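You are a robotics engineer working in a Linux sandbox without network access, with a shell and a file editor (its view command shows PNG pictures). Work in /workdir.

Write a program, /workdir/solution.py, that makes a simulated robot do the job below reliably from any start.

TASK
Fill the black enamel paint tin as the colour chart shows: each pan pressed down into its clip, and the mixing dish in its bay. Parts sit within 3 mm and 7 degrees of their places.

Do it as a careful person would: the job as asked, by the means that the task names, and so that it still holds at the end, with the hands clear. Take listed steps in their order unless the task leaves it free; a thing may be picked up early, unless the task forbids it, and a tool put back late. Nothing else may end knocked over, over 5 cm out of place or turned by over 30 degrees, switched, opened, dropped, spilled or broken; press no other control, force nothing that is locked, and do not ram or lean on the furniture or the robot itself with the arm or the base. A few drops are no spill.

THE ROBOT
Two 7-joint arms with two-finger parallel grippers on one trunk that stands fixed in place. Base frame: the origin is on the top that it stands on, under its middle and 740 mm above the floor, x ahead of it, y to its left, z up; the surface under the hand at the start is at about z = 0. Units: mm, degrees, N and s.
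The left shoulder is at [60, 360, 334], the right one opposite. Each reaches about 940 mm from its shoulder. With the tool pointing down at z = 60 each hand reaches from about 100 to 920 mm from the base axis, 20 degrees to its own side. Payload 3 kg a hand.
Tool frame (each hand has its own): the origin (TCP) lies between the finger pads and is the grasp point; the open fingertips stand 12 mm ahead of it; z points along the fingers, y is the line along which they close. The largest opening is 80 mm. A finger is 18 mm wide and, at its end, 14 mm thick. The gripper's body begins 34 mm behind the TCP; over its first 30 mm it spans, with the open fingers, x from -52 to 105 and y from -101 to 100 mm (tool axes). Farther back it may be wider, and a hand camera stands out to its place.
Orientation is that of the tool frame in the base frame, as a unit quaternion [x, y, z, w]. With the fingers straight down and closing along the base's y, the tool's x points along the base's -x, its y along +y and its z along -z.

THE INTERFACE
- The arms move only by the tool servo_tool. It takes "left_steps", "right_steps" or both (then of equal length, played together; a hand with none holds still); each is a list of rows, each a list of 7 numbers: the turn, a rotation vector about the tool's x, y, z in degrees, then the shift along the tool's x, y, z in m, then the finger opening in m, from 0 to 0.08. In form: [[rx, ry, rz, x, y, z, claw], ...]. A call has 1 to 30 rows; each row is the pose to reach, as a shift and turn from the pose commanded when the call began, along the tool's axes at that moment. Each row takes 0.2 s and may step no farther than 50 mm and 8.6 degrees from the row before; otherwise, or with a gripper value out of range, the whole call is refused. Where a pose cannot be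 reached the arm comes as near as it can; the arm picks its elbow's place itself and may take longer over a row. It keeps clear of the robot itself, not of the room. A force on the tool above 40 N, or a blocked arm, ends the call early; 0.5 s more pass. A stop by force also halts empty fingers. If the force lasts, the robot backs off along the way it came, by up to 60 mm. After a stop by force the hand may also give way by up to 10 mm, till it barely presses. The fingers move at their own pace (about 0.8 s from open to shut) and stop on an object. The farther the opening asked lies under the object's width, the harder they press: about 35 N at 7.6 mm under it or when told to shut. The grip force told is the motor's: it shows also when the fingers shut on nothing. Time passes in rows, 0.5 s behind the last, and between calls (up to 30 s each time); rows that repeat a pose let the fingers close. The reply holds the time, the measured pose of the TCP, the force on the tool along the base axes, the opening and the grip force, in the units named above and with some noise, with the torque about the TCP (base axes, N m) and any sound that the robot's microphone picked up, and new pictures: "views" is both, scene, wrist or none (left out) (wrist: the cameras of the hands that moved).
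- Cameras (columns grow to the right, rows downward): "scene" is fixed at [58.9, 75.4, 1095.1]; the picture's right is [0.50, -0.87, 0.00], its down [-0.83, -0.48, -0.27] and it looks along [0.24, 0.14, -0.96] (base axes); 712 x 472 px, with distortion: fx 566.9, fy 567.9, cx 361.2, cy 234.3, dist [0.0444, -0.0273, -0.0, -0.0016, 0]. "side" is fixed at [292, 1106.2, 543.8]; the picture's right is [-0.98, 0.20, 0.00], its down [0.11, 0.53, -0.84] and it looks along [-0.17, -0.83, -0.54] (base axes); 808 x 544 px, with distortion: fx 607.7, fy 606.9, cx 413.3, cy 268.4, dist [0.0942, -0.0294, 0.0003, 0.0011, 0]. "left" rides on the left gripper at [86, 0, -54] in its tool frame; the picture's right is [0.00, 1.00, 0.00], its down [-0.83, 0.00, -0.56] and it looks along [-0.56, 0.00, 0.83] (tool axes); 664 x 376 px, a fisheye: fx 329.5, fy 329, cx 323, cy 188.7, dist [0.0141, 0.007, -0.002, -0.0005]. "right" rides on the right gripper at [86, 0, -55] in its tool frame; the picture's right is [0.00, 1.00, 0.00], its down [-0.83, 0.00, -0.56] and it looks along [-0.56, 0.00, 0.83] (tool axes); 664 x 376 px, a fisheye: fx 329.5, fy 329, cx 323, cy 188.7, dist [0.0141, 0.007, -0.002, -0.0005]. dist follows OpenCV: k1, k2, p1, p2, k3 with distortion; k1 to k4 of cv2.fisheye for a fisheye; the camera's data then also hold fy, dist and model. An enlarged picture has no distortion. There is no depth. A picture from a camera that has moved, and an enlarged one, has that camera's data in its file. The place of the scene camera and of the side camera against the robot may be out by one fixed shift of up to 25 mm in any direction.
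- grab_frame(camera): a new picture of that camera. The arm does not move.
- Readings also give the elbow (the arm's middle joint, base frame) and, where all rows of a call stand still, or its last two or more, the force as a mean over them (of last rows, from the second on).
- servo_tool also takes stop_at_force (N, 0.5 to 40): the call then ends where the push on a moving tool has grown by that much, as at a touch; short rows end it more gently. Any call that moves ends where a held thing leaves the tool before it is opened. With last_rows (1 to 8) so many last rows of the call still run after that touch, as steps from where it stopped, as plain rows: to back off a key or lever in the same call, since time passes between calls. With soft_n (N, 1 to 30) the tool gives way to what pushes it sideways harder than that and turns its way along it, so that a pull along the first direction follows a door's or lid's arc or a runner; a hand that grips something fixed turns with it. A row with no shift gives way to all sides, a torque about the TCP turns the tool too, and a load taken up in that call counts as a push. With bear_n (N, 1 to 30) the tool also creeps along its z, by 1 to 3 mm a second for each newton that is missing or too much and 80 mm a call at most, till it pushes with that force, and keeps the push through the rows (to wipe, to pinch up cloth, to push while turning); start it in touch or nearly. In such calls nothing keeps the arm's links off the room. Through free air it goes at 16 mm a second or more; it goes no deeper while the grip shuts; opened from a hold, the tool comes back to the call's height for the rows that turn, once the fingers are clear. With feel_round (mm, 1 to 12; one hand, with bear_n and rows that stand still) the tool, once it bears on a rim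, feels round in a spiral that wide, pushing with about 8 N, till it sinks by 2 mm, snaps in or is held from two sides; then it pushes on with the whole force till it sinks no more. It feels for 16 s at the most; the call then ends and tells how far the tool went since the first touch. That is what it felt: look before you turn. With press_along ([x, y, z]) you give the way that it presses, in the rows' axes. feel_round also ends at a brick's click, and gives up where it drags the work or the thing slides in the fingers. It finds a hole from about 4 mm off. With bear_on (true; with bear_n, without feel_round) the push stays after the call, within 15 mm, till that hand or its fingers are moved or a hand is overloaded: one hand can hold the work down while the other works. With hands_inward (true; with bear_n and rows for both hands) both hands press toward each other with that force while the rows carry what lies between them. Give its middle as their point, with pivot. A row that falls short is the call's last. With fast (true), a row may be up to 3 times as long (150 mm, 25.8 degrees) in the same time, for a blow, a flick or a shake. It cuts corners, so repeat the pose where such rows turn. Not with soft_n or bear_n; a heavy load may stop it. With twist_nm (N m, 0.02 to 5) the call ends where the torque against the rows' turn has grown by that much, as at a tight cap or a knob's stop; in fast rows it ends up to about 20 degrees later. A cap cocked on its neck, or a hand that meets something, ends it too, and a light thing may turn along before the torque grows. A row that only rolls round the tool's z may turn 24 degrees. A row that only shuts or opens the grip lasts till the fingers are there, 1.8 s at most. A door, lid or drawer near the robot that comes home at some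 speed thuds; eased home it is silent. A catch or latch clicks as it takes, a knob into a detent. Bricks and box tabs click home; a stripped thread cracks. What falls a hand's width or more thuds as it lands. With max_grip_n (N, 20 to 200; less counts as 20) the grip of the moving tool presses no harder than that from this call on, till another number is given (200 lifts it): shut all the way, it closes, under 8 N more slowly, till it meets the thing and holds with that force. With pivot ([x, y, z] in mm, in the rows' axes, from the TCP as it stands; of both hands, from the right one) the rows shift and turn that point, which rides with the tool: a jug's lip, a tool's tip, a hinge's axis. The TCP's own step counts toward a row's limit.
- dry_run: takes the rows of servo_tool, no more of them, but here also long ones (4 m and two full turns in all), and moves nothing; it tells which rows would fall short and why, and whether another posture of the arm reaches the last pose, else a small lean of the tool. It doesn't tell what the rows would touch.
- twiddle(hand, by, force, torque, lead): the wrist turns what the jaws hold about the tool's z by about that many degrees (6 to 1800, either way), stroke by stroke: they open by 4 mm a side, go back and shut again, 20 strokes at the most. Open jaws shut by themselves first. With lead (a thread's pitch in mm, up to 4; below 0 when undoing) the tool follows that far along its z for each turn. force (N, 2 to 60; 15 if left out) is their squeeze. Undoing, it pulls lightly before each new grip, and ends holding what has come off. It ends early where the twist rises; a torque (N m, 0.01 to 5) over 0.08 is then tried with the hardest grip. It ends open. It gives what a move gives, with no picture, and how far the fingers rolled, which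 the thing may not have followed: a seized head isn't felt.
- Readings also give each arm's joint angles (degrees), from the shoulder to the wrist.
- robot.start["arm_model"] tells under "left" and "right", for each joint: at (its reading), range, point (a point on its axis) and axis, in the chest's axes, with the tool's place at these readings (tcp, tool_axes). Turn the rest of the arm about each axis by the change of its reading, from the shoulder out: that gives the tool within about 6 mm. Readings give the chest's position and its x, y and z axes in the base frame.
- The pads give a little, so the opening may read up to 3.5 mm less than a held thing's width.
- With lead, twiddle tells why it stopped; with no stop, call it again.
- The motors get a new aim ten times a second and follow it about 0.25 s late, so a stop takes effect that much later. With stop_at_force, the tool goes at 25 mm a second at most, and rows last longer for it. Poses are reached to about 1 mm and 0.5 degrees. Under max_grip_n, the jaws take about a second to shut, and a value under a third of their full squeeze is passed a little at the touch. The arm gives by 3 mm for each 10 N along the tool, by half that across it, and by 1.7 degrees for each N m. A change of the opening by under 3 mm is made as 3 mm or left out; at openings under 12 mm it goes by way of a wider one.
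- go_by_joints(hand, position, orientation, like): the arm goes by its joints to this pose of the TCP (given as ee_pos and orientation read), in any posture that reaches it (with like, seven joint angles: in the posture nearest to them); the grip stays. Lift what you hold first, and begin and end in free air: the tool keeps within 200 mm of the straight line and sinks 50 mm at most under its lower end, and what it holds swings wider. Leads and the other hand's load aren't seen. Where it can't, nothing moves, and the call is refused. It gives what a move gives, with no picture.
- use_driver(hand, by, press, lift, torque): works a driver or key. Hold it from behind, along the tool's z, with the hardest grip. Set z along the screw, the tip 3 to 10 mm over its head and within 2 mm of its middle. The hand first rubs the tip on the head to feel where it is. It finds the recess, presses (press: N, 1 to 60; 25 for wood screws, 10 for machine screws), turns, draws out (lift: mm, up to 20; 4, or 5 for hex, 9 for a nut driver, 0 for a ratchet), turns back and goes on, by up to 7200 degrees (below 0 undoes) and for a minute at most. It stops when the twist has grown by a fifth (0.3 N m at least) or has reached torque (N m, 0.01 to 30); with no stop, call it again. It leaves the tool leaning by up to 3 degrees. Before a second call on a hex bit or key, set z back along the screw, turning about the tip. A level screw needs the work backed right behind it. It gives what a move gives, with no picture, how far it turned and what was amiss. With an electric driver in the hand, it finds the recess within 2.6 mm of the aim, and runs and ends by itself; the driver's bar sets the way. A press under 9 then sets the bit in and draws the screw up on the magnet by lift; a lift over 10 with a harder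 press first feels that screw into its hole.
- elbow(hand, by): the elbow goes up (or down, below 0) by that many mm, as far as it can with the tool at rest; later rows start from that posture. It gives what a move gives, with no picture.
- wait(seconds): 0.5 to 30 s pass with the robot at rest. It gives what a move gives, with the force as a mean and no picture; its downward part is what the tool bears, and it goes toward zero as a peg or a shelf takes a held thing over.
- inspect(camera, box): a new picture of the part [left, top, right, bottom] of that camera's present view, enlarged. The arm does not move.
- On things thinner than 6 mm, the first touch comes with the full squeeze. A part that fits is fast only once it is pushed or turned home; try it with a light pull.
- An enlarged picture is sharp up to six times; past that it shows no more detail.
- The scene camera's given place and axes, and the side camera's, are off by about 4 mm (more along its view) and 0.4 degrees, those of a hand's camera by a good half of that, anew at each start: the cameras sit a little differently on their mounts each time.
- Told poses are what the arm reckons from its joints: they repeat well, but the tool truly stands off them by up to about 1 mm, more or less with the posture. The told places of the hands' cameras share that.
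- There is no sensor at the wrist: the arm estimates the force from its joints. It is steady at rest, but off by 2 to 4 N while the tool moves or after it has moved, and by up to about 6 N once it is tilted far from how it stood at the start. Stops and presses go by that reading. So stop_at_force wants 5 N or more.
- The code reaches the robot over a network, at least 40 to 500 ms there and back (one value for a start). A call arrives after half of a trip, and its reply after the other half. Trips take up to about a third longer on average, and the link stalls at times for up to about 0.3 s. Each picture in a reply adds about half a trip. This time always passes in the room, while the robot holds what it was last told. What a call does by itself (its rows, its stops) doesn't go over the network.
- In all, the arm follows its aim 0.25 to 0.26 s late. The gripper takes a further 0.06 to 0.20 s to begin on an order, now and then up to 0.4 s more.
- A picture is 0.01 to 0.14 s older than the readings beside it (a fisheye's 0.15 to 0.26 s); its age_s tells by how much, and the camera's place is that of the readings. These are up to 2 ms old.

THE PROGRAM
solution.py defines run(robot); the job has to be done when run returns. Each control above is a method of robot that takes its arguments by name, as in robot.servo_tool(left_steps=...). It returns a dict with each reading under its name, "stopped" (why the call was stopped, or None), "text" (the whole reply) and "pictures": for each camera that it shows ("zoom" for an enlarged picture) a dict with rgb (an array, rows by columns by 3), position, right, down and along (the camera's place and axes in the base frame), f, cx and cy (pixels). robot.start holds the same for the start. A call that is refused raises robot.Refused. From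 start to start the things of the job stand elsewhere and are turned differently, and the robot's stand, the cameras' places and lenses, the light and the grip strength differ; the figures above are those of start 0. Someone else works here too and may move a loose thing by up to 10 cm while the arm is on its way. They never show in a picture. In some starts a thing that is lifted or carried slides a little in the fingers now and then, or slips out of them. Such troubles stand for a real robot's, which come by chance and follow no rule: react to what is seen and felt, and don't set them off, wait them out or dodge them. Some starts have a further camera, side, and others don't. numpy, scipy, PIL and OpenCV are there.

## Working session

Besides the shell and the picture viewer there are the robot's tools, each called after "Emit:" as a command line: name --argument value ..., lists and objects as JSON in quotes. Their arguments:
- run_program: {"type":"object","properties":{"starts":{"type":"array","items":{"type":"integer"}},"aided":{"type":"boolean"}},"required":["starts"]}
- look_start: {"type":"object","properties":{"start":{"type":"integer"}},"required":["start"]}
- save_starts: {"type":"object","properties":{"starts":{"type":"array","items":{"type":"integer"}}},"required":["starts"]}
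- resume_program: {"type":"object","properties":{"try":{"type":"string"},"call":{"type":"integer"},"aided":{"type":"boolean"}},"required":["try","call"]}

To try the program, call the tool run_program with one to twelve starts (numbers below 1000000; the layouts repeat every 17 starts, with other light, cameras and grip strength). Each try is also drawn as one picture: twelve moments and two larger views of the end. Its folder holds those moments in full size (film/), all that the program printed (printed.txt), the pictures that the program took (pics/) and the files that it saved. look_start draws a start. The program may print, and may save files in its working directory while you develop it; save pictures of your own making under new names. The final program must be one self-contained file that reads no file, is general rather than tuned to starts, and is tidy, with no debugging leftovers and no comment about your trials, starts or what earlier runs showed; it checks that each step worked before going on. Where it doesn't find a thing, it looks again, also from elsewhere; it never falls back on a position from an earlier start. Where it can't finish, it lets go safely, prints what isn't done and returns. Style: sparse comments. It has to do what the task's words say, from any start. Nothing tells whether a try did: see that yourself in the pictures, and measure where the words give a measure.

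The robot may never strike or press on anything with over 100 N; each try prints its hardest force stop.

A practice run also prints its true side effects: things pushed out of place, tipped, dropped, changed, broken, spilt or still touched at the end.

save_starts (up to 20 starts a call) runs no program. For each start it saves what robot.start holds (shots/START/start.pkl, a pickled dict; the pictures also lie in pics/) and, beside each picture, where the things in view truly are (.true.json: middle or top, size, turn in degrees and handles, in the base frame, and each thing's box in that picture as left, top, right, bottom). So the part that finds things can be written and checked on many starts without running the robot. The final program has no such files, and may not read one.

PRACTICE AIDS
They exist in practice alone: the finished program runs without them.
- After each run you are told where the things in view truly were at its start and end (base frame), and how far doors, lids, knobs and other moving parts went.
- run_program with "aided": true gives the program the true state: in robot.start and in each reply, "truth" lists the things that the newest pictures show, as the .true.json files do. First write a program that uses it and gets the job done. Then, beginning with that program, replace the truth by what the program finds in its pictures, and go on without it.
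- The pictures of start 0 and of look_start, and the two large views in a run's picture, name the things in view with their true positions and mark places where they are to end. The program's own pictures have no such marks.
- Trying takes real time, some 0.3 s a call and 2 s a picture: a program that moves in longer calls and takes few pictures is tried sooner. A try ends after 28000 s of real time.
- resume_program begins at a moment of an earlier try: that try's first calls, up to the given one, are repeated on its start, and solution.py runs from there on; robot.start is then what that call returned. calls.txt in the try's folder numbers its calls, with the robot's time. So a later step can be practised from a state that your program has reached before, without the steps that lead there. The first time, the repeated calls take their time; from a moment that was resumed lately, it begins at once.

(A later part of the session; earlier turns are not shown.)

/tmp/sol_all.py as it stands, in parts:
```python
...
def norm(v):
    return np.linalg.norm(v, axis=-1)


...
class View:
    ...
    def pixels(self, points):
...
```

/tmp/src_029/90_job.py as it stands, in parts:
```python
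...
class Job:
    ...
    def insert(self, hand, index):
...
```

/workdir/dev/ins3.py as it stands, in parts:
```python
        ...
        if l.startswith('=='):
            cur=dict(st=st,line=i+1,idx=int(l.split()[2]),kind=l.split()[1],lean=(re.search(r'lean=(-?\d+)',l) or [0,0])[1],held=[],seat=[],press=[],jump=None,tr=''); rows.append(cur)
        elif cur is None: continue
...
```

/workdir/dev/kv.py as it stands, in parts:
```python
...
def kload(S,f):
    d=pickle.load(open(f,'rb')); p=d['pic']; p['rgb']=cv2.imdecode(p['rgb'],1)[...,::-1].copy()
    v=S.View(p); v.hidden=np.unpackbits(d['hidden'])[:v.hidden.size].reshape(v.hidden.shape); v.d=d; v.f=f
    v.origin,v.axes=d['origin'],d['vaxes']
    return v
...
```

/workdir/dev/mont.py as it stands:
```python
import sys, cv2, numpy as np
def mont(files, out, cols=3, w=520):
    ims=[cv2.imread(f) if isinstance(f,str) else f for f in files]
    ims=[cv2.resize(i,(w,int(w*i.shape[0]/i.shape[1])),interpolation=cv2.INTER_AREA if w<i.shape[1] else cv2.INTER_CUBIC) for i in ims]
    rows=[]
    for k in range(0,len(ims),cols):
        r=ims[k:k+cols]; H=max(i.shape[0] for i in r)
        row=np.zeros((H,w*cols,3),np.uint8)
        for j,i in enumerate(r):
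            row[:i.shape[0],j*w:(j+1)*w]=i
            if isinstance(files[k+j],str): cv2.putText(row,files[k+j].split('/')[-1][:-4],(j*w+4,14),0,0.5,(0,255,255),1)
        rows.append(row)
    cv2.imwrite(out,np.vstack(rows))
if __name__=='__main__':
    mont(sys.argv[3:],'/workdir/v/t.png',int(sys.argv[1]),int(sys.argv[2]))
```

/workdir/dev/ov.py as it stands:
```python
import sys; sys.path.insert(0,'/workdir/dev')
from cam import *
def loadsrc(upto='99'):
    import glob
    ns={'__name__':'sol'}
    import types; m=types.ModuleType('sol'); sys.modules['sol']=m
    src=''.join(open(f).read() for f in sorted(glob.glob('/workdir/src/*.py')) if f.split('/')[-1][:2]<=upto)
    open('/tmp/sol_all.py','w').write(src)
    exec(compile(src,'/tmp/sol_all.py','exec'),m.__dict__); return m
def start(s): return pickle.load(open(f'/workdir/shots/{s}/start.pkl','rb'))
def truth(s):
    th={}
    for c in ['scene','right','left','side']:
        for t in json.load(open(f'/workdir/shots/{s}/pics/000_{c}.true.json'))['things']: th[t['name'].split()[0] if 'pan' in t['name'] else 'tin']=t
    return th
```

```bash
cd /workdir && cat src/70_bench.py
```

```text
# ---------------------------------------------------------------- what lies where

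SPOTS = {'right': [(490, 60), (490, -170), (400, -400), (230, -400), (290, -170), (90, -170), (100, 40), (80, 190),
                   (290, 60)],
         'left': [(80, 530), (80, 740), (290, 740), (490, 740), (490, 520), (290, 520), (290, 290), (490, 290)]}


class Bench:
    """Keeps track of the tin, the chart and the loose parts."""

    def __init__(self, robot):
        chest = np.array(robot.start['chest position'])
        self.room = Room({name: Arm(name, robot.start['arm_model'][name], chest) for name in SPOTS})
        self.hands = {name: Hand(robot, self.room, name) for name in SPOTS}
        self.hand = self.hands['right']
        self.clutter = Clutter()
        self.tin = self.chart = None
        self.looks = 0
        self.loose, self.filled, self.wholes, self.area, self.misses = [], set(), [], [], []

    def use(self, hand):
        self.hand = hand
        if not self.hands[self.room.mate(hand.arm).name].park():
            raise Trouble('the idle arm could not make way')
        return hand

    def place(self, index):
        return Pose(self.tin(PLACES[index]), self.tin.R)

    def take_out(self, part):
        self.loose.remove(part)
        self.misses = [spot for spot in self.misses if norm(spot - part.pose.centre) > 12]
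        self.refresh()

    def fill(self, index, part):
        self.filled.add(index)
        self.take_out(part)

    def refresh(self):
        """Tells the planner where the things are now."""
        solids = self.room.solids
        for key in [key for key in solids if isinstance(key, Part)]:
            del solids[key]
        solids.update({part: [part.pose.solid(part.size, margin=0.5)] for part in self.loose})
        if self.tin:
            for key, v in (('tin', 0), ('lid', 125)):
                solids[key] = [self.tin.solid((263, 124, 14.2), (0, v, 0), rounding=8)]
                for side in (-1, 1):
                    solids[key] += [self.tin.solid((260, 3.5, 21.5), (0, v + 60.5 * side, 0)),
                                    self.tin.solid((3.5, 121, 21.5), (130 * side, v, 0))]
            solids['tin'] += self.seated()
        if self.chart:
            ridge = self.chart[0]([0, 297, 0])
            back = Pose(ridge, turn('z', yaw_of(self.chart[0].R)) @ turn('x', -59.5))
            solids['chart'] = [Solid(self.chart[0]([0, 146, 0]), (420, 302, 3), self.chart[0].R, margin=3),
                               Solid(back([0, 148.5, 0]), (420, 297, 3), back.R, margin=8)]

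    def view_spot(self, hand, spot, size=320, **options):
        """A whole and an enlarged picture from above a spot."""
        spot = np.array([*spot[:2], 10.0])
        if not hand.face(spot, **options):
            log('no view', spot)
            return []
        views = [hand.picture(), hand.close_up(spot, (size, size), turn('z', yaw_of(hand.tool.R)))]
        for view in views if hand.part else ():
            view.hide([np.r_[hand.tool(point[:3]), hand.part.size[2]] for point in hand.load()])
        return views

    def read_chart(self, hand, y):
        if hand.face(np.array([560, y, 120.0]), (430,), (40, 50), (-15, 0, 15)):
            found = find_chart(hand.picture())
            log('chart', found and (found[0].centre.round(), round(found[2], 2)))
            if found and (not self.chart or found[2] > self.chart[2]):
                self.chart = found

    def aside(self, spot, distance):
        """A place near a spot, in another direction each time."""
        self.looks += 1
        return np.r_[spot[:2], 0] + turn('z', 137 * self.looks)[:, 0] * distance

    def survey(self, scatter):
        """Looks over the whole bench with both hands, staying high above what is not yet known."""
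        self.room.solids['unseen'] = [Solid((500, 0, 80), (1200, 3000, 160)), Solid((750, 0, 145), (500, 3000, 290))]
        for hand in self.hands.values():
            if hand.aim.centre[2] < 365:
                hand.glide(Pose(np.array([min(hand.aim.centre[0], 440), hand.aim.centre[1], 370]), hand.aim.R), 40)
        views = []
        for name, y in (('right', 30), ('left', 330)):
            hand = self.use(self.hands[name])
            own = [view for spot in SPOTS[name] for view in self.view_spot(hand, self.aside(spot, scatter))]
            hand.calibrate(own)
            views += own
            self.read_chart(hand, y + scatter)
        for y in (180, 480, -120, 260, 100):
            if not self.chart or self.chart[2] < 0.6:
                self.read_chart(self.use(self.hands['left' if y > 100 else 'right']), y + scatter)
        self.study(views)

    def study(self, views):
        wholes, zooms = views[::2], views[1::2]
        self.wholes += wholes
        self.track_tin(views)
        self.loose = []
        for view in zooms:
            self.clutter.add_rims(view)
            self.take_in(view, view.slide(view.origin + view.axes[:, 2], 10), 420)
        self.area += [part.pose.centre for part in self.loose]
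        self.area += list(self.tin(PLACES)) if self.tin else []
        self.map_clutter()

    def track_tin(self, views):
        """Takes the tin's pose from pairs of pictures, if they clearly show it elsewhere than known."""
        score, tin = find_tin(views[::2])
        log('find tin', round(score, 2), tin and tin.centre.round(1))
        if score < 0.35:
            return
        tin, met = TIN.settle(views, Pose(tin.centre * [1, 1, 0], tin.R), 3, 1.5)
        if self.tin:
            old = TIN.settle(views, self.tin, 3, 1.5)[1]
            log('   old', len(old), old.mean().round(2), 'new', len(met), met.mean().round(2))
            if len(old) < 40 or met.mean() < old.mean() + 0.12:
                return
        log('TIN', tin.centre.round(1), round(yaw_of(tin.R), 1))
        self.tin = tin

    def is_inside(self, spots, margin=0.0):
        """Whether places lie amid the things seen, and so on the bench."""
        sides = ConvexHull(np.array(self.area)[:, :2], qhull_options='QJ').equations
        return (spots[..., :2] @ sides[:, :2].T + sides[:, 2]).max(-1) < margin

    def map_clutter(self):
        self.refresh()
        if self.chart and self.tin:
            solids = self.room.solids
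            solids.pop('unseen', None)
            flat = [solid for key in solids.keys() - {'chart'} for solid in solids[key] if max(solid.half) < 200]
            self.clutter.carve(self.wholes, flat, solids['chart'])
            self.clutter.update()
            self.room.clutter = self.clutter

    def take_in(self, view, spot, size, afresh=False):
        """Adds the parts that a picture shows; afresh, it also drops those that it should show and doesn't."""
        found = find_pans(view, spot, size) + find_dish(view, spot, size)
        for part in found:
            if self.over_tin(part.pose):
                top = part.size[2] * UP
                part.pose = Pose(view.slide(part.pose(top), 22) - top, part.pose.R)
            part.stray |= self.over_tin(part.pose) or self.missed(part.pose) > 1
        found = [part for part in found if not any(self.is_at(part, index, 7) for index in self.filled)]
        for old in self.loose[:]:
            same = [new for new in found if (new.shape is DISH) == (old.shape is DISH)
                    and norm(new.pose.centre - old.pose.centre) < 0.47 * old.size[1]]
            if same and not afresh and not old.stray and (same[0].stray or old.blur < same[0].blur):
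                found.remove(same[0])
            elif same or (afresh and not old.stray and np.abs(old.pose.centre - spot)[:2].max() < size / 2 - 20
                          and view.sees(sheet(old.pose(12 * UP), old.size[:2] + 12, 4, old.pose.R)).all()
                          and not self.measure(view, old, 3)):
                self.loose.remove(old)
        self.loose += found
        self.refresh()

    def missed(self, pose):
        """How often a part was expected here and not got."""
        return sum(norm((pose.centre - spot)[:2]) < 7 for spot in self.misses)

    def seated(self):
        return [self.place(index).solid(DISH_SIZE if index == BAY else PAN_SIZE + [1, 1, 0]) for index in self.filled]

    def measure(self, view, part, shift):
        """Fits a part anew near where it is known to lie; tells whether it is there."""
        others, pose = [other.pose.solid(other.size) for other in self.loose if other is not part], part.pose
        for spread, yaw, height, finest in ((shift, 8, 0, 3), (3, 3, 5, 0.8), (1.5, 2, 4, 0.1)):
            pose, met = part.shape.settle([view], pose, spread, yaw, height, others, finest)
        log('sight', part.pose.centre.round(1), pose.centre.round(2), round(yaw_of(pose.R), 1), len(met), met.mean().round(2))
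        if len(met) < 0.55 * len(part.shape.sign) or met.mean() < (0.42 if part.shape is DISH else 0.55):
            return False
        level = TRAY * (pose.centre[2] + 0.5 > TRAY / 2)
        if abs(level - pose.centre[2]) < 2.5:
            top = part.size[2] * UP
            pose = Pose(view.slide(pose(top), level + top[2]) - top, pose.R)
            pose, _ = part.shape.settle([view], pose, 1, 1, 0, others, 0.1)
        part.pose, part.blur = pose, blur_at(view, pose)
        return True

    def sight(self, hand, part):
        """Measures a part from close by, and its neighbours with it."""
        view = hand.close_up(part.pose(12 * UP), part.size[:2] + 50, part.pose.R)
        if not self.measure(view, part, 7):
            self.misses.append(part.pose.centre)
            raise Trouble('the part is not where it was')
        for other in self.loose:
            if other is not part and not other.stray and norm(other.pose.centre - part.pose.centre) < 60:
                self.measure(view, other, 4)
        self.refresh()

    def sight_tin(self, hand, index):
        view = hand.close_up(self.place(index).centre, (100, 130), self.tin.R)
        covers = self.seated() + [(hand.tool @ hand.held).solid(hand.part.size + 2)]
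        tin, met = TIN.settle([view], self.tin, 4, 1.5, 0, covers, 0.1)
        log('tin', tin.centre.round(2), round(yaw_of(tin.R), 2), len(met), met.mean().round(2))
        moved = norm(tin(PLACES[index]) - self.tin(PLACES[index])) > 4.8 or norm(tin.R[:, 0] - self.tin.R[:, 0]) > 0.03
        if fits := len(met) > 5 and met.mean() > 0.36:
            self.tin = tin
            self.refresh()
        if moved or not fits:
            raise Trouble('the tin is not where it was')

    def view_with_either(self, hand, spot, size, **options):
        for one in sorted(self.hands.values(), key=lambda one: one is not hand):
            views = self.view_spot(self.use(one), spot, size, distances=(300, 360, 420), **options)
            if views or one.part:
                return views
        return []

    def look_about(self, spot, hand=None):
        """Looks anew at the things round a spot; gives the enlarged picture."""
        views = self.view_with_either(hand or self.hand, self.aside(spot, 20), 300)
        if not views:
            return None
        self.track_tin(views)
        self.take_in(views[1], spot, 300, afresh=True)
        return views[1]

    def may_lie(self, shape, pose):
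        """Whether a stray could rest so: on something, amid the work, and where no other part is."""
        middle, bottom = pose(shape.size[2] / 2 * UP), sheet(pose.centre, shape.size[:2], 3, pose.R)
        parts = self.seated() + [part.pose.solid(part.size) for part in self.loose]
        borne = pose.centre[2] < 12.5 or any(solid.distance(bottom).min() < 3 for solid in
                                             parts + self.room.solids['tin'] + self.room.solids['lid'])
        low, high = (9, 12.5) if self.in_line(shape, pose) else (3.5 if self.over_tin(pose) else -7, np.inf)
        return (borne and low < pose.centre[2] < high and self.is_inside(middle, 90)
                and all(solid.distance(middle) > 3 for solid in parts))

    def in_line(self, shape, pose):
        """Whether a pan would lie square in a row of clips, where an empty clip looks much like one."""
        top = self.tin.local(pose(12 * UP))
        return (shape is FLIPPED and (np.abs(top - PLACES[:BAY])[:, :2] < (12, 7)).all(1).any()
                and abs(wrap(yaw_of(pose.R) - yaw_of(self.tin.R), 180)) < 9)

    def views_round(self, spot):
        """Enlarged pictures of a spot from up to three sides, as far apart as the arms allow."""
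        views = []
        for apart, slants in 3 * [(100, (24,))] + 2 * [(50, (18, 26, 34))]:
            used = np.array([yaw_of((spot - view.origin)[:, None]) for view in views])
            yaws = [yaw for yaw in range(0, 360, 30) if (np.abs(wrap(yaw - used)) > apart).all()]
            if yaws and len(views) < 3:
                views += self.view_with_either(self.hand, spot, 280, slants=slants, yaws=yaws)[1:]
        return views

    def examine(self, spot, least=0.95):
        """Looks at a spot from several sides for a stray, and gives the likeliest."""
        views = self.views_round(self.aside(spot, 10))
        old = [part for part in self.loose if part.stray and norm((part.pose.centre - spot)[:2]) < 100]
        self.loose = [part for part in self.loose if part not in old]
        lacking = self.lacking()
        shapes = [DISH] * (BAY in lacking) + [FLIPPED, TIPPED] * bool(lacking - {BAY})
        best = None
        for score, shape, pose in find_blocks(views, shapes, spot, 280, self.may_lie) if len(views) > 1 else ():
            score += 0.15 * any(norm((part.pose.centre - pose.centre)[:2]) < 12 for part in old)
            score -= 0.1 * (self.missed(pose) + self.in_line(shape, pose))
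            if score > 0.75: log('block', round(score, 2), shape.size[0], pose.centre.round())
            if score > least:
                least, best = score, self.stray_at(views, shape, pose, old)
        log('examine', len(views), spot.round(), best and (round(float(least), 2), int(best.size[0]), best.pose.centre.round()))
        self.loose += [best] if best else []
        self.refresh()
        return best

    def stray_at(self, views, shape, pose, old):
        """Tells which way up a stray lies, and takes it as level under its top's middle."""
        if shape is TIPPED:
            known = [np.sign(part.pose.R[:, 0] @ pose.R[:, 0]) for part in old
                     if part.shape is TIPPED and norm(part.pose.centre - pose.centre) < 30]
            pose = pose.moved(spin=180 * ((known[0] if known else paint_side(views, pose)) < 0))
        elif shape is FLIPPED:
            seeing = [view for view in views if view.sees(pose(12 * UP))]
            shape = PAN if min((paint_of(view, pose).min() for view in seeing), default=0) < BARE - 0.03 else shape
        centre = pose(shape.size[2] * UP) - shape.size[2] * UP
        centre[2] = max(centre[2] + 1, PLACES[BAY, 2] * self.over_tin(pose))
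        return Part(shape, Pose(centre, turn('z', yaw_of(pose.R))), stray=True)

    def lacking(self):
        return set(range(len(PLACES))) - self.filled - set(self.wanted())

    def nameless(self):
        """The strays that may be a lacking pan."""
        wanted = self.wanted().values()
        return [part for part in self.loose if part.stray and part not in wanted and self.lacking() - {BAY}]

    def is_short(self):
        """Whether a part is lacking and there is no stray that may be it."""
        return bool(self.lacking()) and not self.nameless()

    def search(self, trail, least=0.95):
        """Looks along a trail and then over the bench, nearest places first, till a lacking part shows up."""
        spots = sorted(((self.aside(spot, 50), self.hands[name]) for name in SPOTS for spot in SPOTS[name]),
                       key=lambda pair: norm(pair[0] - trail[0]))
        for spot, hand in [(spot, None) for spot in trail] + spots:
            if self.is_short():
                self.look_about(spot, hand)
            if self.is_short() and self.is_inside(spot, 90):
                self.examine(spot, least)
        self.map_clutter()

    def check(self):
        """Looks at the filled tin and gives the places where the right part is not seen."""
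        faults = set(self.filled)
        for _ in range(3):
            view = faults and self.look_about(self.tin.centre)
            if view:
                faults &= self.faults(view)
        return faults

    def faults(self, view):
        tin = TIN.settle([view], self.tin, 4, 1.5, 0, self.seated())[0]
        seats = {index: Pose(tin(PLACES[index]), tin.R) for index in sorted(self.filled)}
        pans = [index for index in seats if index != BAY and view.sees(seats[index](PAN.middle)).all()]
        faults = set(seats)
        if pans:
            paints = [paint_of(view, PAN.settle([view], seats[index], 1.5, 2)[0]) for index in pans]
            gaps = colour_gaps(paints, self.chart[1][pans])
            log('check', gaps.diagonal().round(2), (gaps.argmin(1) == np.arange(len(pans))).all())
            faults -= {pans[i] for i, j in zip(*linear_sum_assignment(gaps ** 2)) if i == j and gaps[i, j] < 0.25}
        if BAY in seats:
            dish, met = DISH.settle([view], seats[BAY], 3, 3)
            log('check dish', seats[BAY].local(dish.centre).round(1), len(met), met.mean().round(2))
            if len(met) > 20 and met.mean() > 0.45 and norm(dish.centre - seats[BAY].centre) < 3:
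                faults.remove(BAY)
        return faults

    def over_tin(self, pose):
        """Whether a place is over the tin or its open lid."""
        return bool(self.tin) and (np.abs(self.tin.local(pose.centre)[:2] - [0, 62]) < (131, 124)).all()

    def is_covered(self, index):
        """Whether a stray lies over a place."""
        floor = sheet(self.place(index).centre, (DISH_SIZE if index == BAY else PAN_SIZE)[:2] - 2, 2, self.tin.R)
        return any((np.abs(part.pose.local(floor)[..., :2]) < part.size[:2] / 2).all(-1).any()
                   for part in self.loose if part.stray)

    def is_at(self, part, index, slack):
        """Whether this is the part for a place and lies there."""
        off = self.place(index).inverse() @ part.pose
        if norm(off.centre[:2]) > slack or abs(wrap(yaw_of(off.R), 180)) > 3 * slack:
            return False
        if index == BAY:
            return part.shape is DISH
        return part.colour is not None and colour_gaps([part.colour], self.chart[1][[index]])[0, 0] < 0.27

    def wanted(self):
        """The loose parts by their places in the tin."""
        pans = [part for part in self.loose if part.colour is not None]
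        empty = [index for index in range(BAY) if index not in self.filled]
        parts = {BAY: part for part in self.loose if part.shape is DISH and BAY not in self.filled}
        if pans and empty:
            gaps = colour_gaps([pan.colour for pan in pans], self.chart[1][empty]).clip(max=0.3) ** 2
            pairs = linear_sum_assignment(gaps + [[0.01 * pan.stray] for pan in pans])
            parts.update({empty[j]: pans[i] for i, j in zip(*pairs) if gaps[i, j] < 0.2 ** 2})
        return dict(sorted(parts.items()))
```

```bash
cd /workdir && cat dev/kv.py | head -60; cat src/40_things.py
```

```text
import sys; sys.path.insert(0,'/workdir/dev')
from ov import *
from mont import mont
import glob
def kload(S,f):
    d=pickle.load(open(f,'rb')); p=d['pic']; p['rgb']=cv2.imdecode(p['rgb'],1)[...,::-1].copy()
    v=S.View(p); v.hidden=np.unpackbits(d['hidden'])[:v.hidden.size].reshape(v.hidden.shape); v.d=d; v.f=f
    v.origin,v.axes=d['origin'],d['vaxes']
    return v
def kall(S,run): return [kload(S,f) for f in sorted(glob.glob(f'/workdir/runs/{run}/k*.pkl'))]
def show(v):
    im=v.rgb.copy(); c,_=cv2.findContours(v.hidden,cv2.RETR_LIST,cv2.CHAIN_APPROX_NONE); cv2.drawContours(im,c,-1,(255,0,255),1)
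    cv2.putText(im,v.f.split('/')[-1][:-4]+v.d['hand'][0],(4,24),0,.8,(255,255,0),2)
    return im[...,::-1]
if __name__=='__main__':
    S=loadsrc('30'); run=sys.argv[1]; cols=int(sys.argv[2]); w=int(sys.argv[3])
    ks=eval(sys.argv[4])
    mont([show(kload(S,f'/workdir/runs/{run}/k{k:03d}.pkl')) for k in ks],'/workdir/v/t.png',cols,w)
import copy
def tool(v):
    v=copy.copy(v); A=v.d['axes']; v.origin=A.T@(v.d['origin']-v.d['place']); v.axes=A.T@v.d['vaxes']; v.hidden=v.hidden*0; return v
def calib(S,vs,verbose=False):
    for h in ('left','right'):
        ws=[tool(v) for v in vs if v.d['hand']==h and v.fisheye is not None]; sh=S.pads(ws[0].d['width']); I=S.Pose(np.zeros(3),np.eye(3))
        def f(ws):
            p,_=sh.fit(ws,I,6*np.eye(3),[],finest=1); return sh.fit(ws,p,2*np.eye(3),[],finest=.1)
        p,m=f(ws[:8])
        if verbose: print(h,(-p.centre).round(2),m.mean().round(2),np.std([f([w])[0].centre for w in ws],0).round(2))
        for v in vs:
            if v.d['hand']==h: v.origin=v.d['origin']-v.d['axes']@p.centre
# ---------------------------------------------------------------- the things of the job

PAN_SIZE, DISH_SIZE = np.array([19.0, 30.0, 12.0]), np.array([40.0, 100.0, 16.0])
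PLATE, TRAY = 8.0, 6.0
# Even white paint is darker than this share of the bare pan's brightness.
BARE = 0.95

# The tin's x runs toward the dish, its y toward the hinge. Places 0 to 7 are the hinge row, 16 is the bay.
PITCH, ROW, BAY = 22.4, 25.05, 16
PLACES = np.array([[-29.57 + PITCH * (k - 3.5), v, PLATE] for v in (ROW, -ROW) for k in range(8)] + [[98.1, 0, 6.3]])
DIVIDERS = np.array([[-29.57 + PITCH * (k - 4), v, 12.1] for v in (ROW, -ROW) for k in range(9)])
GUIDES = [([98.1 + u, v, 11.9], (2.75, 14)) for u in (-22.3, 22.3) for v in (-40, 40)]
RAILS = [([98.1, v, 11.9], (48, 2.75)) for v in (-52.1, 52.1)]
TIN = Shape(outline([0, 0, 20.8], (260, 120.7), 1, trim=9) + outline([-29.57, 0, PLATE], (187.3, 98.9), trim=2)
            + [edge for place in DIVIDERS for edge in outline(place, (1.3, 21), sides='x')]
            + [edge for place in PLACES[:BAY] for edge in outline(place + 6 * UP, (9, 34.2), sides='y')]
            + [edge for place, size in GUIDES for edge in outline(place, size, 1, sides='x')]
            + [edge for place, size in RAILS for edge in outline(place, size, 1, sides='y')], 22)

PAN_OUTLINE = Shape(outline([0, 0, 12], (18.1, 29.1), trim=1.5), 30)
PAN = Shape(outline([0, 0, 12], (18.8, 29.7), 1, trim=1) + outline([0, 0, 12], (17, 27.9), -1, trim=1), 10, PAN_SIZE)
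DISH = Shape(outline([0, 0, 16], (39, 97.8), 1, trim=3)
             + [edge for v in (-31.4, 0, 31.4) for edge in outline([0, v, 16], (31.8, 27.8), trim=6)], 20, DISH_SIZE)
# A pan that lies paint down, and one on its side with the paint toward its x.
FLIPPED, TIPPED = block(PAN_SIZE), block(PAN_SIZE[::-1])

# The chart is a leaning A3 card; its x runs along its foot, its y up its face.
CHART_LEAN = turn('z', -90) @ turn('x', 59.5)
SWATCHES = np.array([[-175.3 + 41 * k, v, 0] for v in (195.5, 97) for k in range(8)])
CHART = Shape([edge for place in SWATCHES for edge in outline(place, (35.5, 69.5), -1, trim=3)]
              + outline([0, 148.5, 0], (420, 297), 1, trim=10), 70)
CHART_ENDS = Shape(outline([0, 148.5, 0], (420, 297), 1, sides='x', trim=10)
                   + outline([0, 136.5, 0], (400, 209), -1, sides='x', trim=14)
                   + outline([0, 136.5, 0], (396, 209), 1, sides='x', trim=14), 50)
CHART_ROW = Shape([edge for a in SWATCHES[:8, 0] for edge in outline([0, -a, 0], (16, 35.5), sides='y')])


def patch(view, pose, centre, size, pitch=1.0):
    """The colours seen on a rectangle of a thing."""
    points = sheet(pose(centre), size, pitch, pose.R)
    return view.sample(points)[view.sees(points)].astype(float)


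def find_chart(view):
    """The chart's pose, the colours of its sixteen places relative to its paper, and how well it fits."""
    def fitted(pose, shifts):
        for shift in shifts:
            pose, met = CHART.settle([view], pose, shift, shift / 6, shift / 2, finest=1)
        return met.sum() / len(CHART.sign), pose

    def ends(pose):
        return CHART_ENDS.settle([view], pose, 3, 0.5, finest=1)[1].sum() / len(CHART_ENDS.sign)

    row = CHART_LEAN @ [0, SWATCHES[0, 1], 0]
    middle = view.origin * [0, 1, 0] + [600, 0, row[2] + 5]
    found = [fitted(Pose(pose(5 * UP - row * [1, 0, 0]), pose.R @ CHART_LEAN), (20, 6))
             for _, pose in CHART_ROW.search([view], middle, 900, 2.5, range(-45, 46, 2), 0.25, 2.5)[:8]]
    score, pose = max(found, key=lambda fit: fit[0], default=(0, None))
    if score < 0.35:
        return None
    # The swatches repeat, so the card's ends must tell which column is which.
    columns = [fitted(Pose(pose([41 * k, 0, 0]), pose.R), (8,)) for k in range(-3, 4)]
    score, pose = max(columns, key=lambda fit: ends(fit[1]))
    if score < 0.42 or ends(pose) < 0.3 or not view.sees(pose(SWATCHES)).all():
        return None
    paper = [np.percentile(patch(view, pose, [a, 153, 0], (41, 20), 2), 80, axis=0) for a in SWATCHES[:, 0]]
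    paint = [np.median(patch(view, pose, place, (18, 40), 2), 0) for place in SWATCHES]
    return pose, np.array(paint) / paper, score


def find_tin(views, covers=()):
    """The tin's pose and how well it fits, from whole pictures."""
    best = (0, None)
    for view in views:
        below = view.origin * [1, 1, 0] + 14 * UP
        for _, pose in TIN.search([view], below, 620, 2.5, range(0, 360, 3), 0.2, 2.0)[:2]:
            for spin in (0, 180):
                fitted, met = TIN.settle([view], Pose(pose.centre, pose.R @ turn('z', spin)), 8, 3, 3, covers, 1)
                best = max(best, (met.sum() / len(TIN.sign), fitted), key=lambda found: found[0])
    return best


@dataclass(eq=False)
class Part:
    """A pan or the dish. A stray lies on the tin, askew or tumbled."""
    shape: Shape
    pose: Pose
    colour: np.ndarray = None
    blur: float = 0.0
    stray: bool = False

    @property
    def size(self):
        return self.shape.size

    def span(self, spin):
        """The width between the fingers; along its length the dish is held by its two cross walls."""
        if spin % 90:
            return norm(self.size[:2])
        return self.size[0] if spin % 180 else 35 if self.shape is DISH else self.size[1]


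def blur_at(view, pose):
    sight = view.origin - pose.centre
    return norm(sight) ** 3 / sight[2] ** 2


def rings_of(view, pose):
    """The colours along a pan's sides, relative to its rim: inside the rim, on it, outside it and well away."""
    sides = PAN_OUTLINE.middle[:, None] + np.linspace(-0.5, 0.5, 16)[:, None] * PAN_OUTLINE.span[:, None]
    rings = [pose(sides + PAN_OUTLINE.across[:, None] * offset) for offset in (-2.5, -1.2, -0.7, -0.3, 0, 0.3, 2.5, 9)]
    inner, *rim, outer, ground = np.array([np.median(view.sample(ring), 1) for ring in rings], float)
    white = np.sort(np.max(rim, 0), 0)[1:].mean(0) + 1
    return np.array([inner, np.max(rim, 0), outer, ground]) / white, white


def paint_of(view, pose):
    """A pan's colour relative to its white rim."""
    return np.median(patch(view, pose, 12 * UP, (13, 24)), 0) / rings_of(view, pose)[1]


def read_pan(view, pose):
    """The pan at its true height, if one lies there."""
    inside = patch(view, pose, 12 * UP, (13, 24))
    if len(inside) < 250 or view.sees(pose(PAN.middle)).mean() < 0.85:
        return None
    (inner, rim, outer, ground), white = rings_of(view, pose)
    paint, ground = paint_of(view, pose), np.median(ground.mean(1))
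    even = (inside / white).std(0).mean() < 0.06 and np.abs(inner - paint).mean(1).max() < 0.08
    coloured = (rim.min(1) - inner.min(1)).min() > 0.2
    pale = (rim.min(1) - outer.min(1)).min() > 0.24 and ground < 0.8 and paint.min() > 0.6
    if not even or not (coloured or pale):
        return None
    pose = Pose(view.slide(pose(12 * UP), 12 + TRAY * (ground < 0.4)) - 12 * UP, pose.R)
    return Part(PAN, pose, paint, blur_at(view, pose)) if paint.min() < BARE else Part(FLIPPED, pose, stray=True)


def find_pans(view, centre, size):
    peaks = PAN_OUTLINE.search([view], centre * [1, 1, 0] + 15 * UP, size, 0.9, range(0, 180, 6), 0.42)[:40]
    poses = [PAN.settle([view], pose.moved(3 * UP), 2.5, 6, finest=0.4)[0] for _, pose in peaks]
    return [pan for pose in poses if (pan := read_pan(view, pose))]


def find_dish(view, centre, size):
    """The dish, if the picture shows all of it."""
    best, found = 0.67, []
    for _, pose in DISH.search([view], centre * [1, 1, 0] + 20 * UP, size, 1.5, range(0, 180, 3), 0.35, 1.5)[:4]:
        pose, met = DISH.settle([view], Pose(pose.centre + 4 * UP, pose.R), 3, 3, 5, finest=0.4)
        body, ground = (np.concatenate([patch(view, pose, [side * u, 0, 16], (1, 90)) for side in (-1, 1)])
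                        for u in (18, 29))
        score = np.sort(met)[:-6].mean() if len(met) == len(DISH.sign) else 0
        if score > best and np.median(body) > 0.7 * view.level:
            on_tray = len(ground) > 0 and np.median(ground) < 0.4 * np.median(body)
            pose.centre = view.slide(pose(16 * UP), 16 + TRAY * on_tray) - 16 * UP
            best, found = score, [Part(DISH, pose, blur=blur_at(view, pose))]
    return found


def find_blocks(views, shapes, centre, size, may_lie):
    """Shapes at any height and tilt in pictures from several sides, as (score, shape, pose)."""
    peaks = [(score, shape, pose.moved(level * UP)) for shape, level in product(shapes, range(0, 22, 4))
             for score, pose in shape.search(views, centre * [1, 1, 0] + (level + shape.size[2]) * UP, size, 1.0,
                                             range(0, 180, 4), 0.38)]
    tried, found = [], []
    for score, shape, pose in sorted(peaks, key=lambda peak: -peak[0]):
        if len(tried) > 15 or not may_lie(shape, pose) or any(
                shape is other and norm((pose.centre - centre)[:2]) < 5 for other, centre in tried):
            continue
        tried.append((shape, pose.centre))
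        for shift, tilt, finest in ((3, 18, 1.3), (1.5, 7, 0.3)):
            pose, met = shape.fit(views, pose, shift * np.eye(3), np.r_[pose.R.T[:2], [UP / 3]] * tilt, finest=finest)
        tops = [patch(view, pose, shape.size[2] * UP, shape.size[:2] - 4).sum(1) + 30 for view in views]
        uneven = [np.abs(np.log(top / np.median(top))).clip(max=0.15).mean() for top in tops if len(top) > 100]
        if len(met) > 20 and uneven and (shape is DISH or np.mean(uneven) < 0.075) and may_lie(shape, pose):
            found.append((score + np.sort(met)[:int(0.6 * len(met))].mean(), shape, pose))
    return found


def paint_side(views, pose):
    """1 if a tipped pan's paint seems to face its x, else -1."""
    walls = {1: [0.4], -1: [0.4]}
    for view, side in product(views, walls):
        wall = Pose(pose([6 * side, 0, 9.5]), pose.R @ turn('y', 90 * side))
        if wall.local(view.origin)[2] > 0.15 * norm(view.origin - wall.centre):
            face, top = patch(view, wall, 0 * UP, (9, 22)), patch(view, pose, 19 * UP, (8, 24))
            if len(face) and len(top):
                walls[side] += [(np.median(face, 0) / np.median(top, 0)).min()] * 3
    return min(walls, key=lambda side: np.mean(walls[side]))


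def colour_gaps(paints, swatches):
    """How unlike each paint is to each swatch of the chart; brightness counts less than hue."""
    gap = np.array(paints)[:, None] - (0.075 + 0.75 * swatches)
    return norm(gap - 0.55 * gap.mean(2, keepdims=True))


def skin(view, pose, size):
    """The slopes of brightness over a block's top and its wall toward +x, as a unit vector."""
    run = np.arange(0.5 - size[2], size[0] - 0.3, 0.2)
    path = np.c_[size[0] / 2 - run.clip(0), 0 * run, size[2] + run.clip(max=0)]
    points = pose(path[:, None] + np.arange(-size[1] / 2, size[1] / 2, 0.2)[:, None] * [0, 1, 0])
    light = cv2.GaussianBlur(np.log(view.sample(points).sum(2) + 30.0), (0, 0), 1.5)
    slopes = np.tanh(np.array(np.gradient(light)) / 0.02).ravel()
    return slopes / (norm(slopes) + 1e-9)


def pads(opening):
    """The borders of the black finger pads in the tool's frame."""
    edges = [((9, 9.12, 2.5), (0, 0, 11), (0, 1, 0)), ((0, 7.32, -5.3), (14, 0, 0), (0, 1, 0)),
             ((6.5, 4.5, 12.57), (0, 6, 0), (0, 0, 1)), ((-9, 4.5, -4.12), (0, 6, 0), (0, 0, -1))]
    return Shape([(np.add(middle, [0, opening / 2, 0]) * side, np.array(span), across * side, -1, 0)
                  for middle, span, across in edges for side in np.array([[1, 1, 1], [1, -1, 1]])], 6)
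```

```bash
cd /workdir && cat > dev/crop.py <<'EOF'
# crop.py RUN "x,y,z" half_mm "ks" : crops round a world point
import sys; sys.path.insert(0,'/workdir/dev')
from kv import *
S=loadsrc('30'); run=sys.argv[1]; p=np.array(eval(sys.argv[2]),float); h=float(sys.argv[3]); ims=[]
for k in eval(sys.argv[4]):
    v=kload(S,f'/workdir/runs/{run}/k{k:03d}.pkl')
    c=v.pixels(p[None])[0]; r=np.linalg.norm(v.pixels((p+v.axes[:,0]*h)[None])[0]-c)
    M=np.array([[200/r,0,200-c[0]*200/r],[0,200/r,200-c[1]*200/r]])
    im=cv2.warpAffine(v.rgb,M,(400,400),flags=cv2.INTER_CUBIC)[...,::-1].copy(); cv2.putText(im,str(k),(4,24),0,.8,(0,255,255),2); ims.append(im)
mont(ims,'/workdir/v/t.png',min(3,len(ims)),400)
EOF
python3 dev/crop.py 030_start148 "300,309,18" 35 "(67,69,71,73,75,66)"
```

```text
(no output)
```

View /workdir/v/t.png

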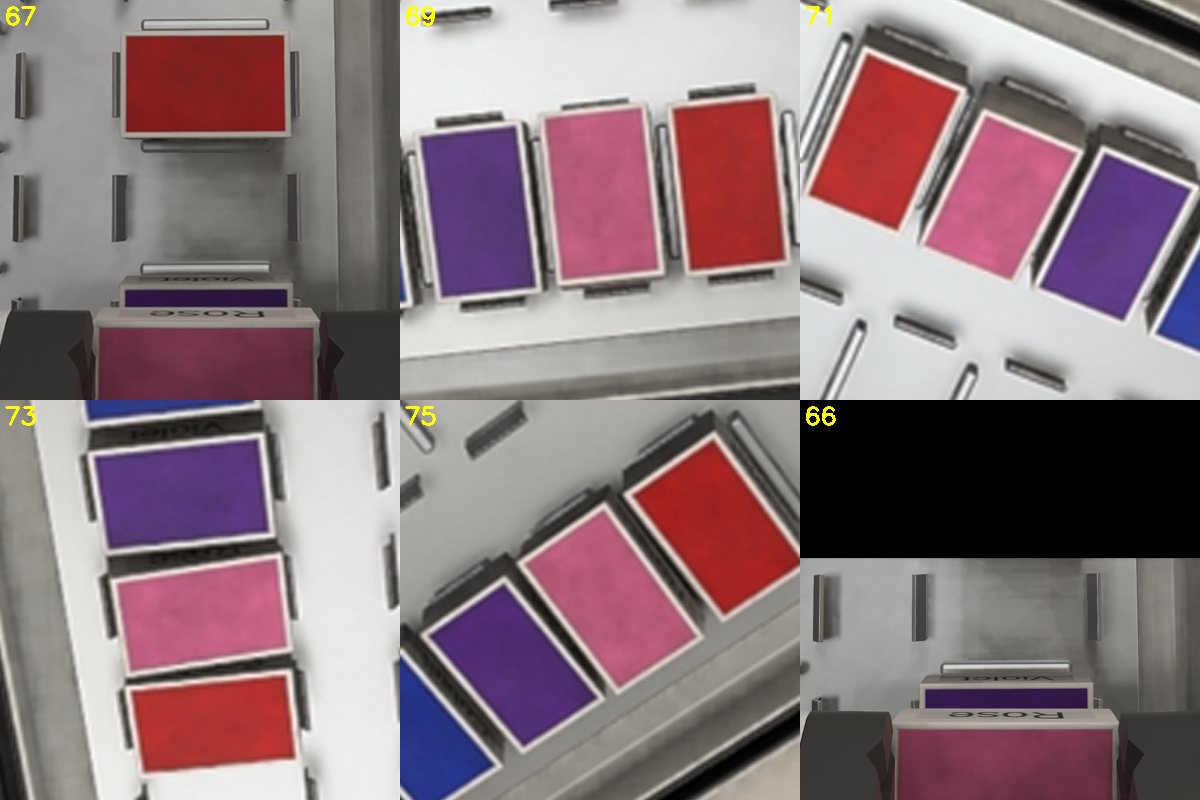

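```bash
cd /workdir && cat > dev/ins4.py <<'EOF'
import sys; sys.path.insert(0,'/workdir/dev')
from ins3 import *
R=[r for r in rows if r['idx']<16 and r['press']]
print(len(R),'first press pct',np.percentile([r['press'][0] for r in R],[1,5,25,50,75,90,95,99]).round(2))
for r in R:
    if len(r['press'])>1: print(r['st'],r['idx'],'l',r['lean'],[float(s[1]) for s in r['seat']],[float(x) for x in r['press']],r['tr'][:20],end=' | ')
EOF
sed -i 's/idx=int(l.split()\[2\])/idx=int(l.split()[2]) if l.split()[2].isdigit() else 99/' dev/ins3.py; python3 dev/ins4.py 025,028,030; echo; grep -h -A1 "passed its limit" runs/0{25,28,30}_start*/log.txt | grep -v '^--' | sed 's/.*limit at \([0-9]*\) N.*/\1N/' | paste - - | cut -c1-50 | tr '\n' '|'
```

```text
577 first press pct [-0.7  -0.38 -0.1   0.02  0.2   0.37  0.48  0.8 ]
114 15 l 0 [0.5, 0.5] [1.0, 1.0]  | 114 2 l -20 [3.86, 0.46] [1.25, 0.85]  | 114 5 l -20 [1.96, 0.36] [0.76, 0.76]  | 114 3 l 40 [1.62, -4.08] [0.77, -0.03]  | 114 14 l -20 [3.76, 0.76] [0.76, 0.76]  | 114 0 l -20 [2.76, 0.36] [0.95, 0.75]  | 114 9 l -10 [3.72] [0.92, 1.12]  | 114 12 l 0 [2.2, 0.3] [0.8, 0.8]  | 133 1 l 0 [-0.1, -0.2] [0.8, 2.2] the part is not down | 133 10 l 20 [0.16, 0.16] [0.76, 0.36]  | 148 3 l 40 [2.67, -0.03] [6.27, 4.37] the part is not down | 
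40N	press 24 [-0.02  0.14  0.02]|40N	    238.2 l [249.8 116.4  40.7] w 15.9 q 53 9 |40N	    637.8 l [272.3  86.7  40.6] w 16.0 q 59 12|51N	press 24 [ 0.12 -0.62  0.42]|40N	press 24 [-0.7  -0.29  0.27]|40N	    265.6 l [283.3 135.1  41. ] w 16.0 q 51 10|40N	press 24 [0.37 0.12 0.06]|52N	seat 26 [-0.07 -0.94  0.46]|44N	seat 26 [ 0.05 -0.62  0.36]|40N	    605.0 l [326.9 318.1  42.1] w 15.8 q -25 1|40N	    768.9 l [259.6 389.1  41.6] w 15.8 q -66 2|40N	press 24 [ 0.03 -0.03  0.12]|40N	    516.4 l [313.7 240.5  40.9] w 16.0 q 111 3|41N	seat 26 [ 0.62 -0.78 -0.5 ]|47N	press 33 [ 0.1  -1.16  2.2 ]|40N	    552.1 l [286.1 324.5  40.2] w 16.1 q -18 1|40N	    245.6 l [249.  117.5  40.6] w 16.0 q 54 9 |40N	press 24 [-0.29  0.58  0.12]|40N	    538.8 r [285.7 111.4  40.8] w 15.7 q 54 27|40N	    666.3 l [180.6 508.7  27. ] w 0.0 q -45 14|40N	seat 26 [ 0.28 -0.43 -0.1 ]|40N	press 24 [-0.23 -0.92  0.22]|
```

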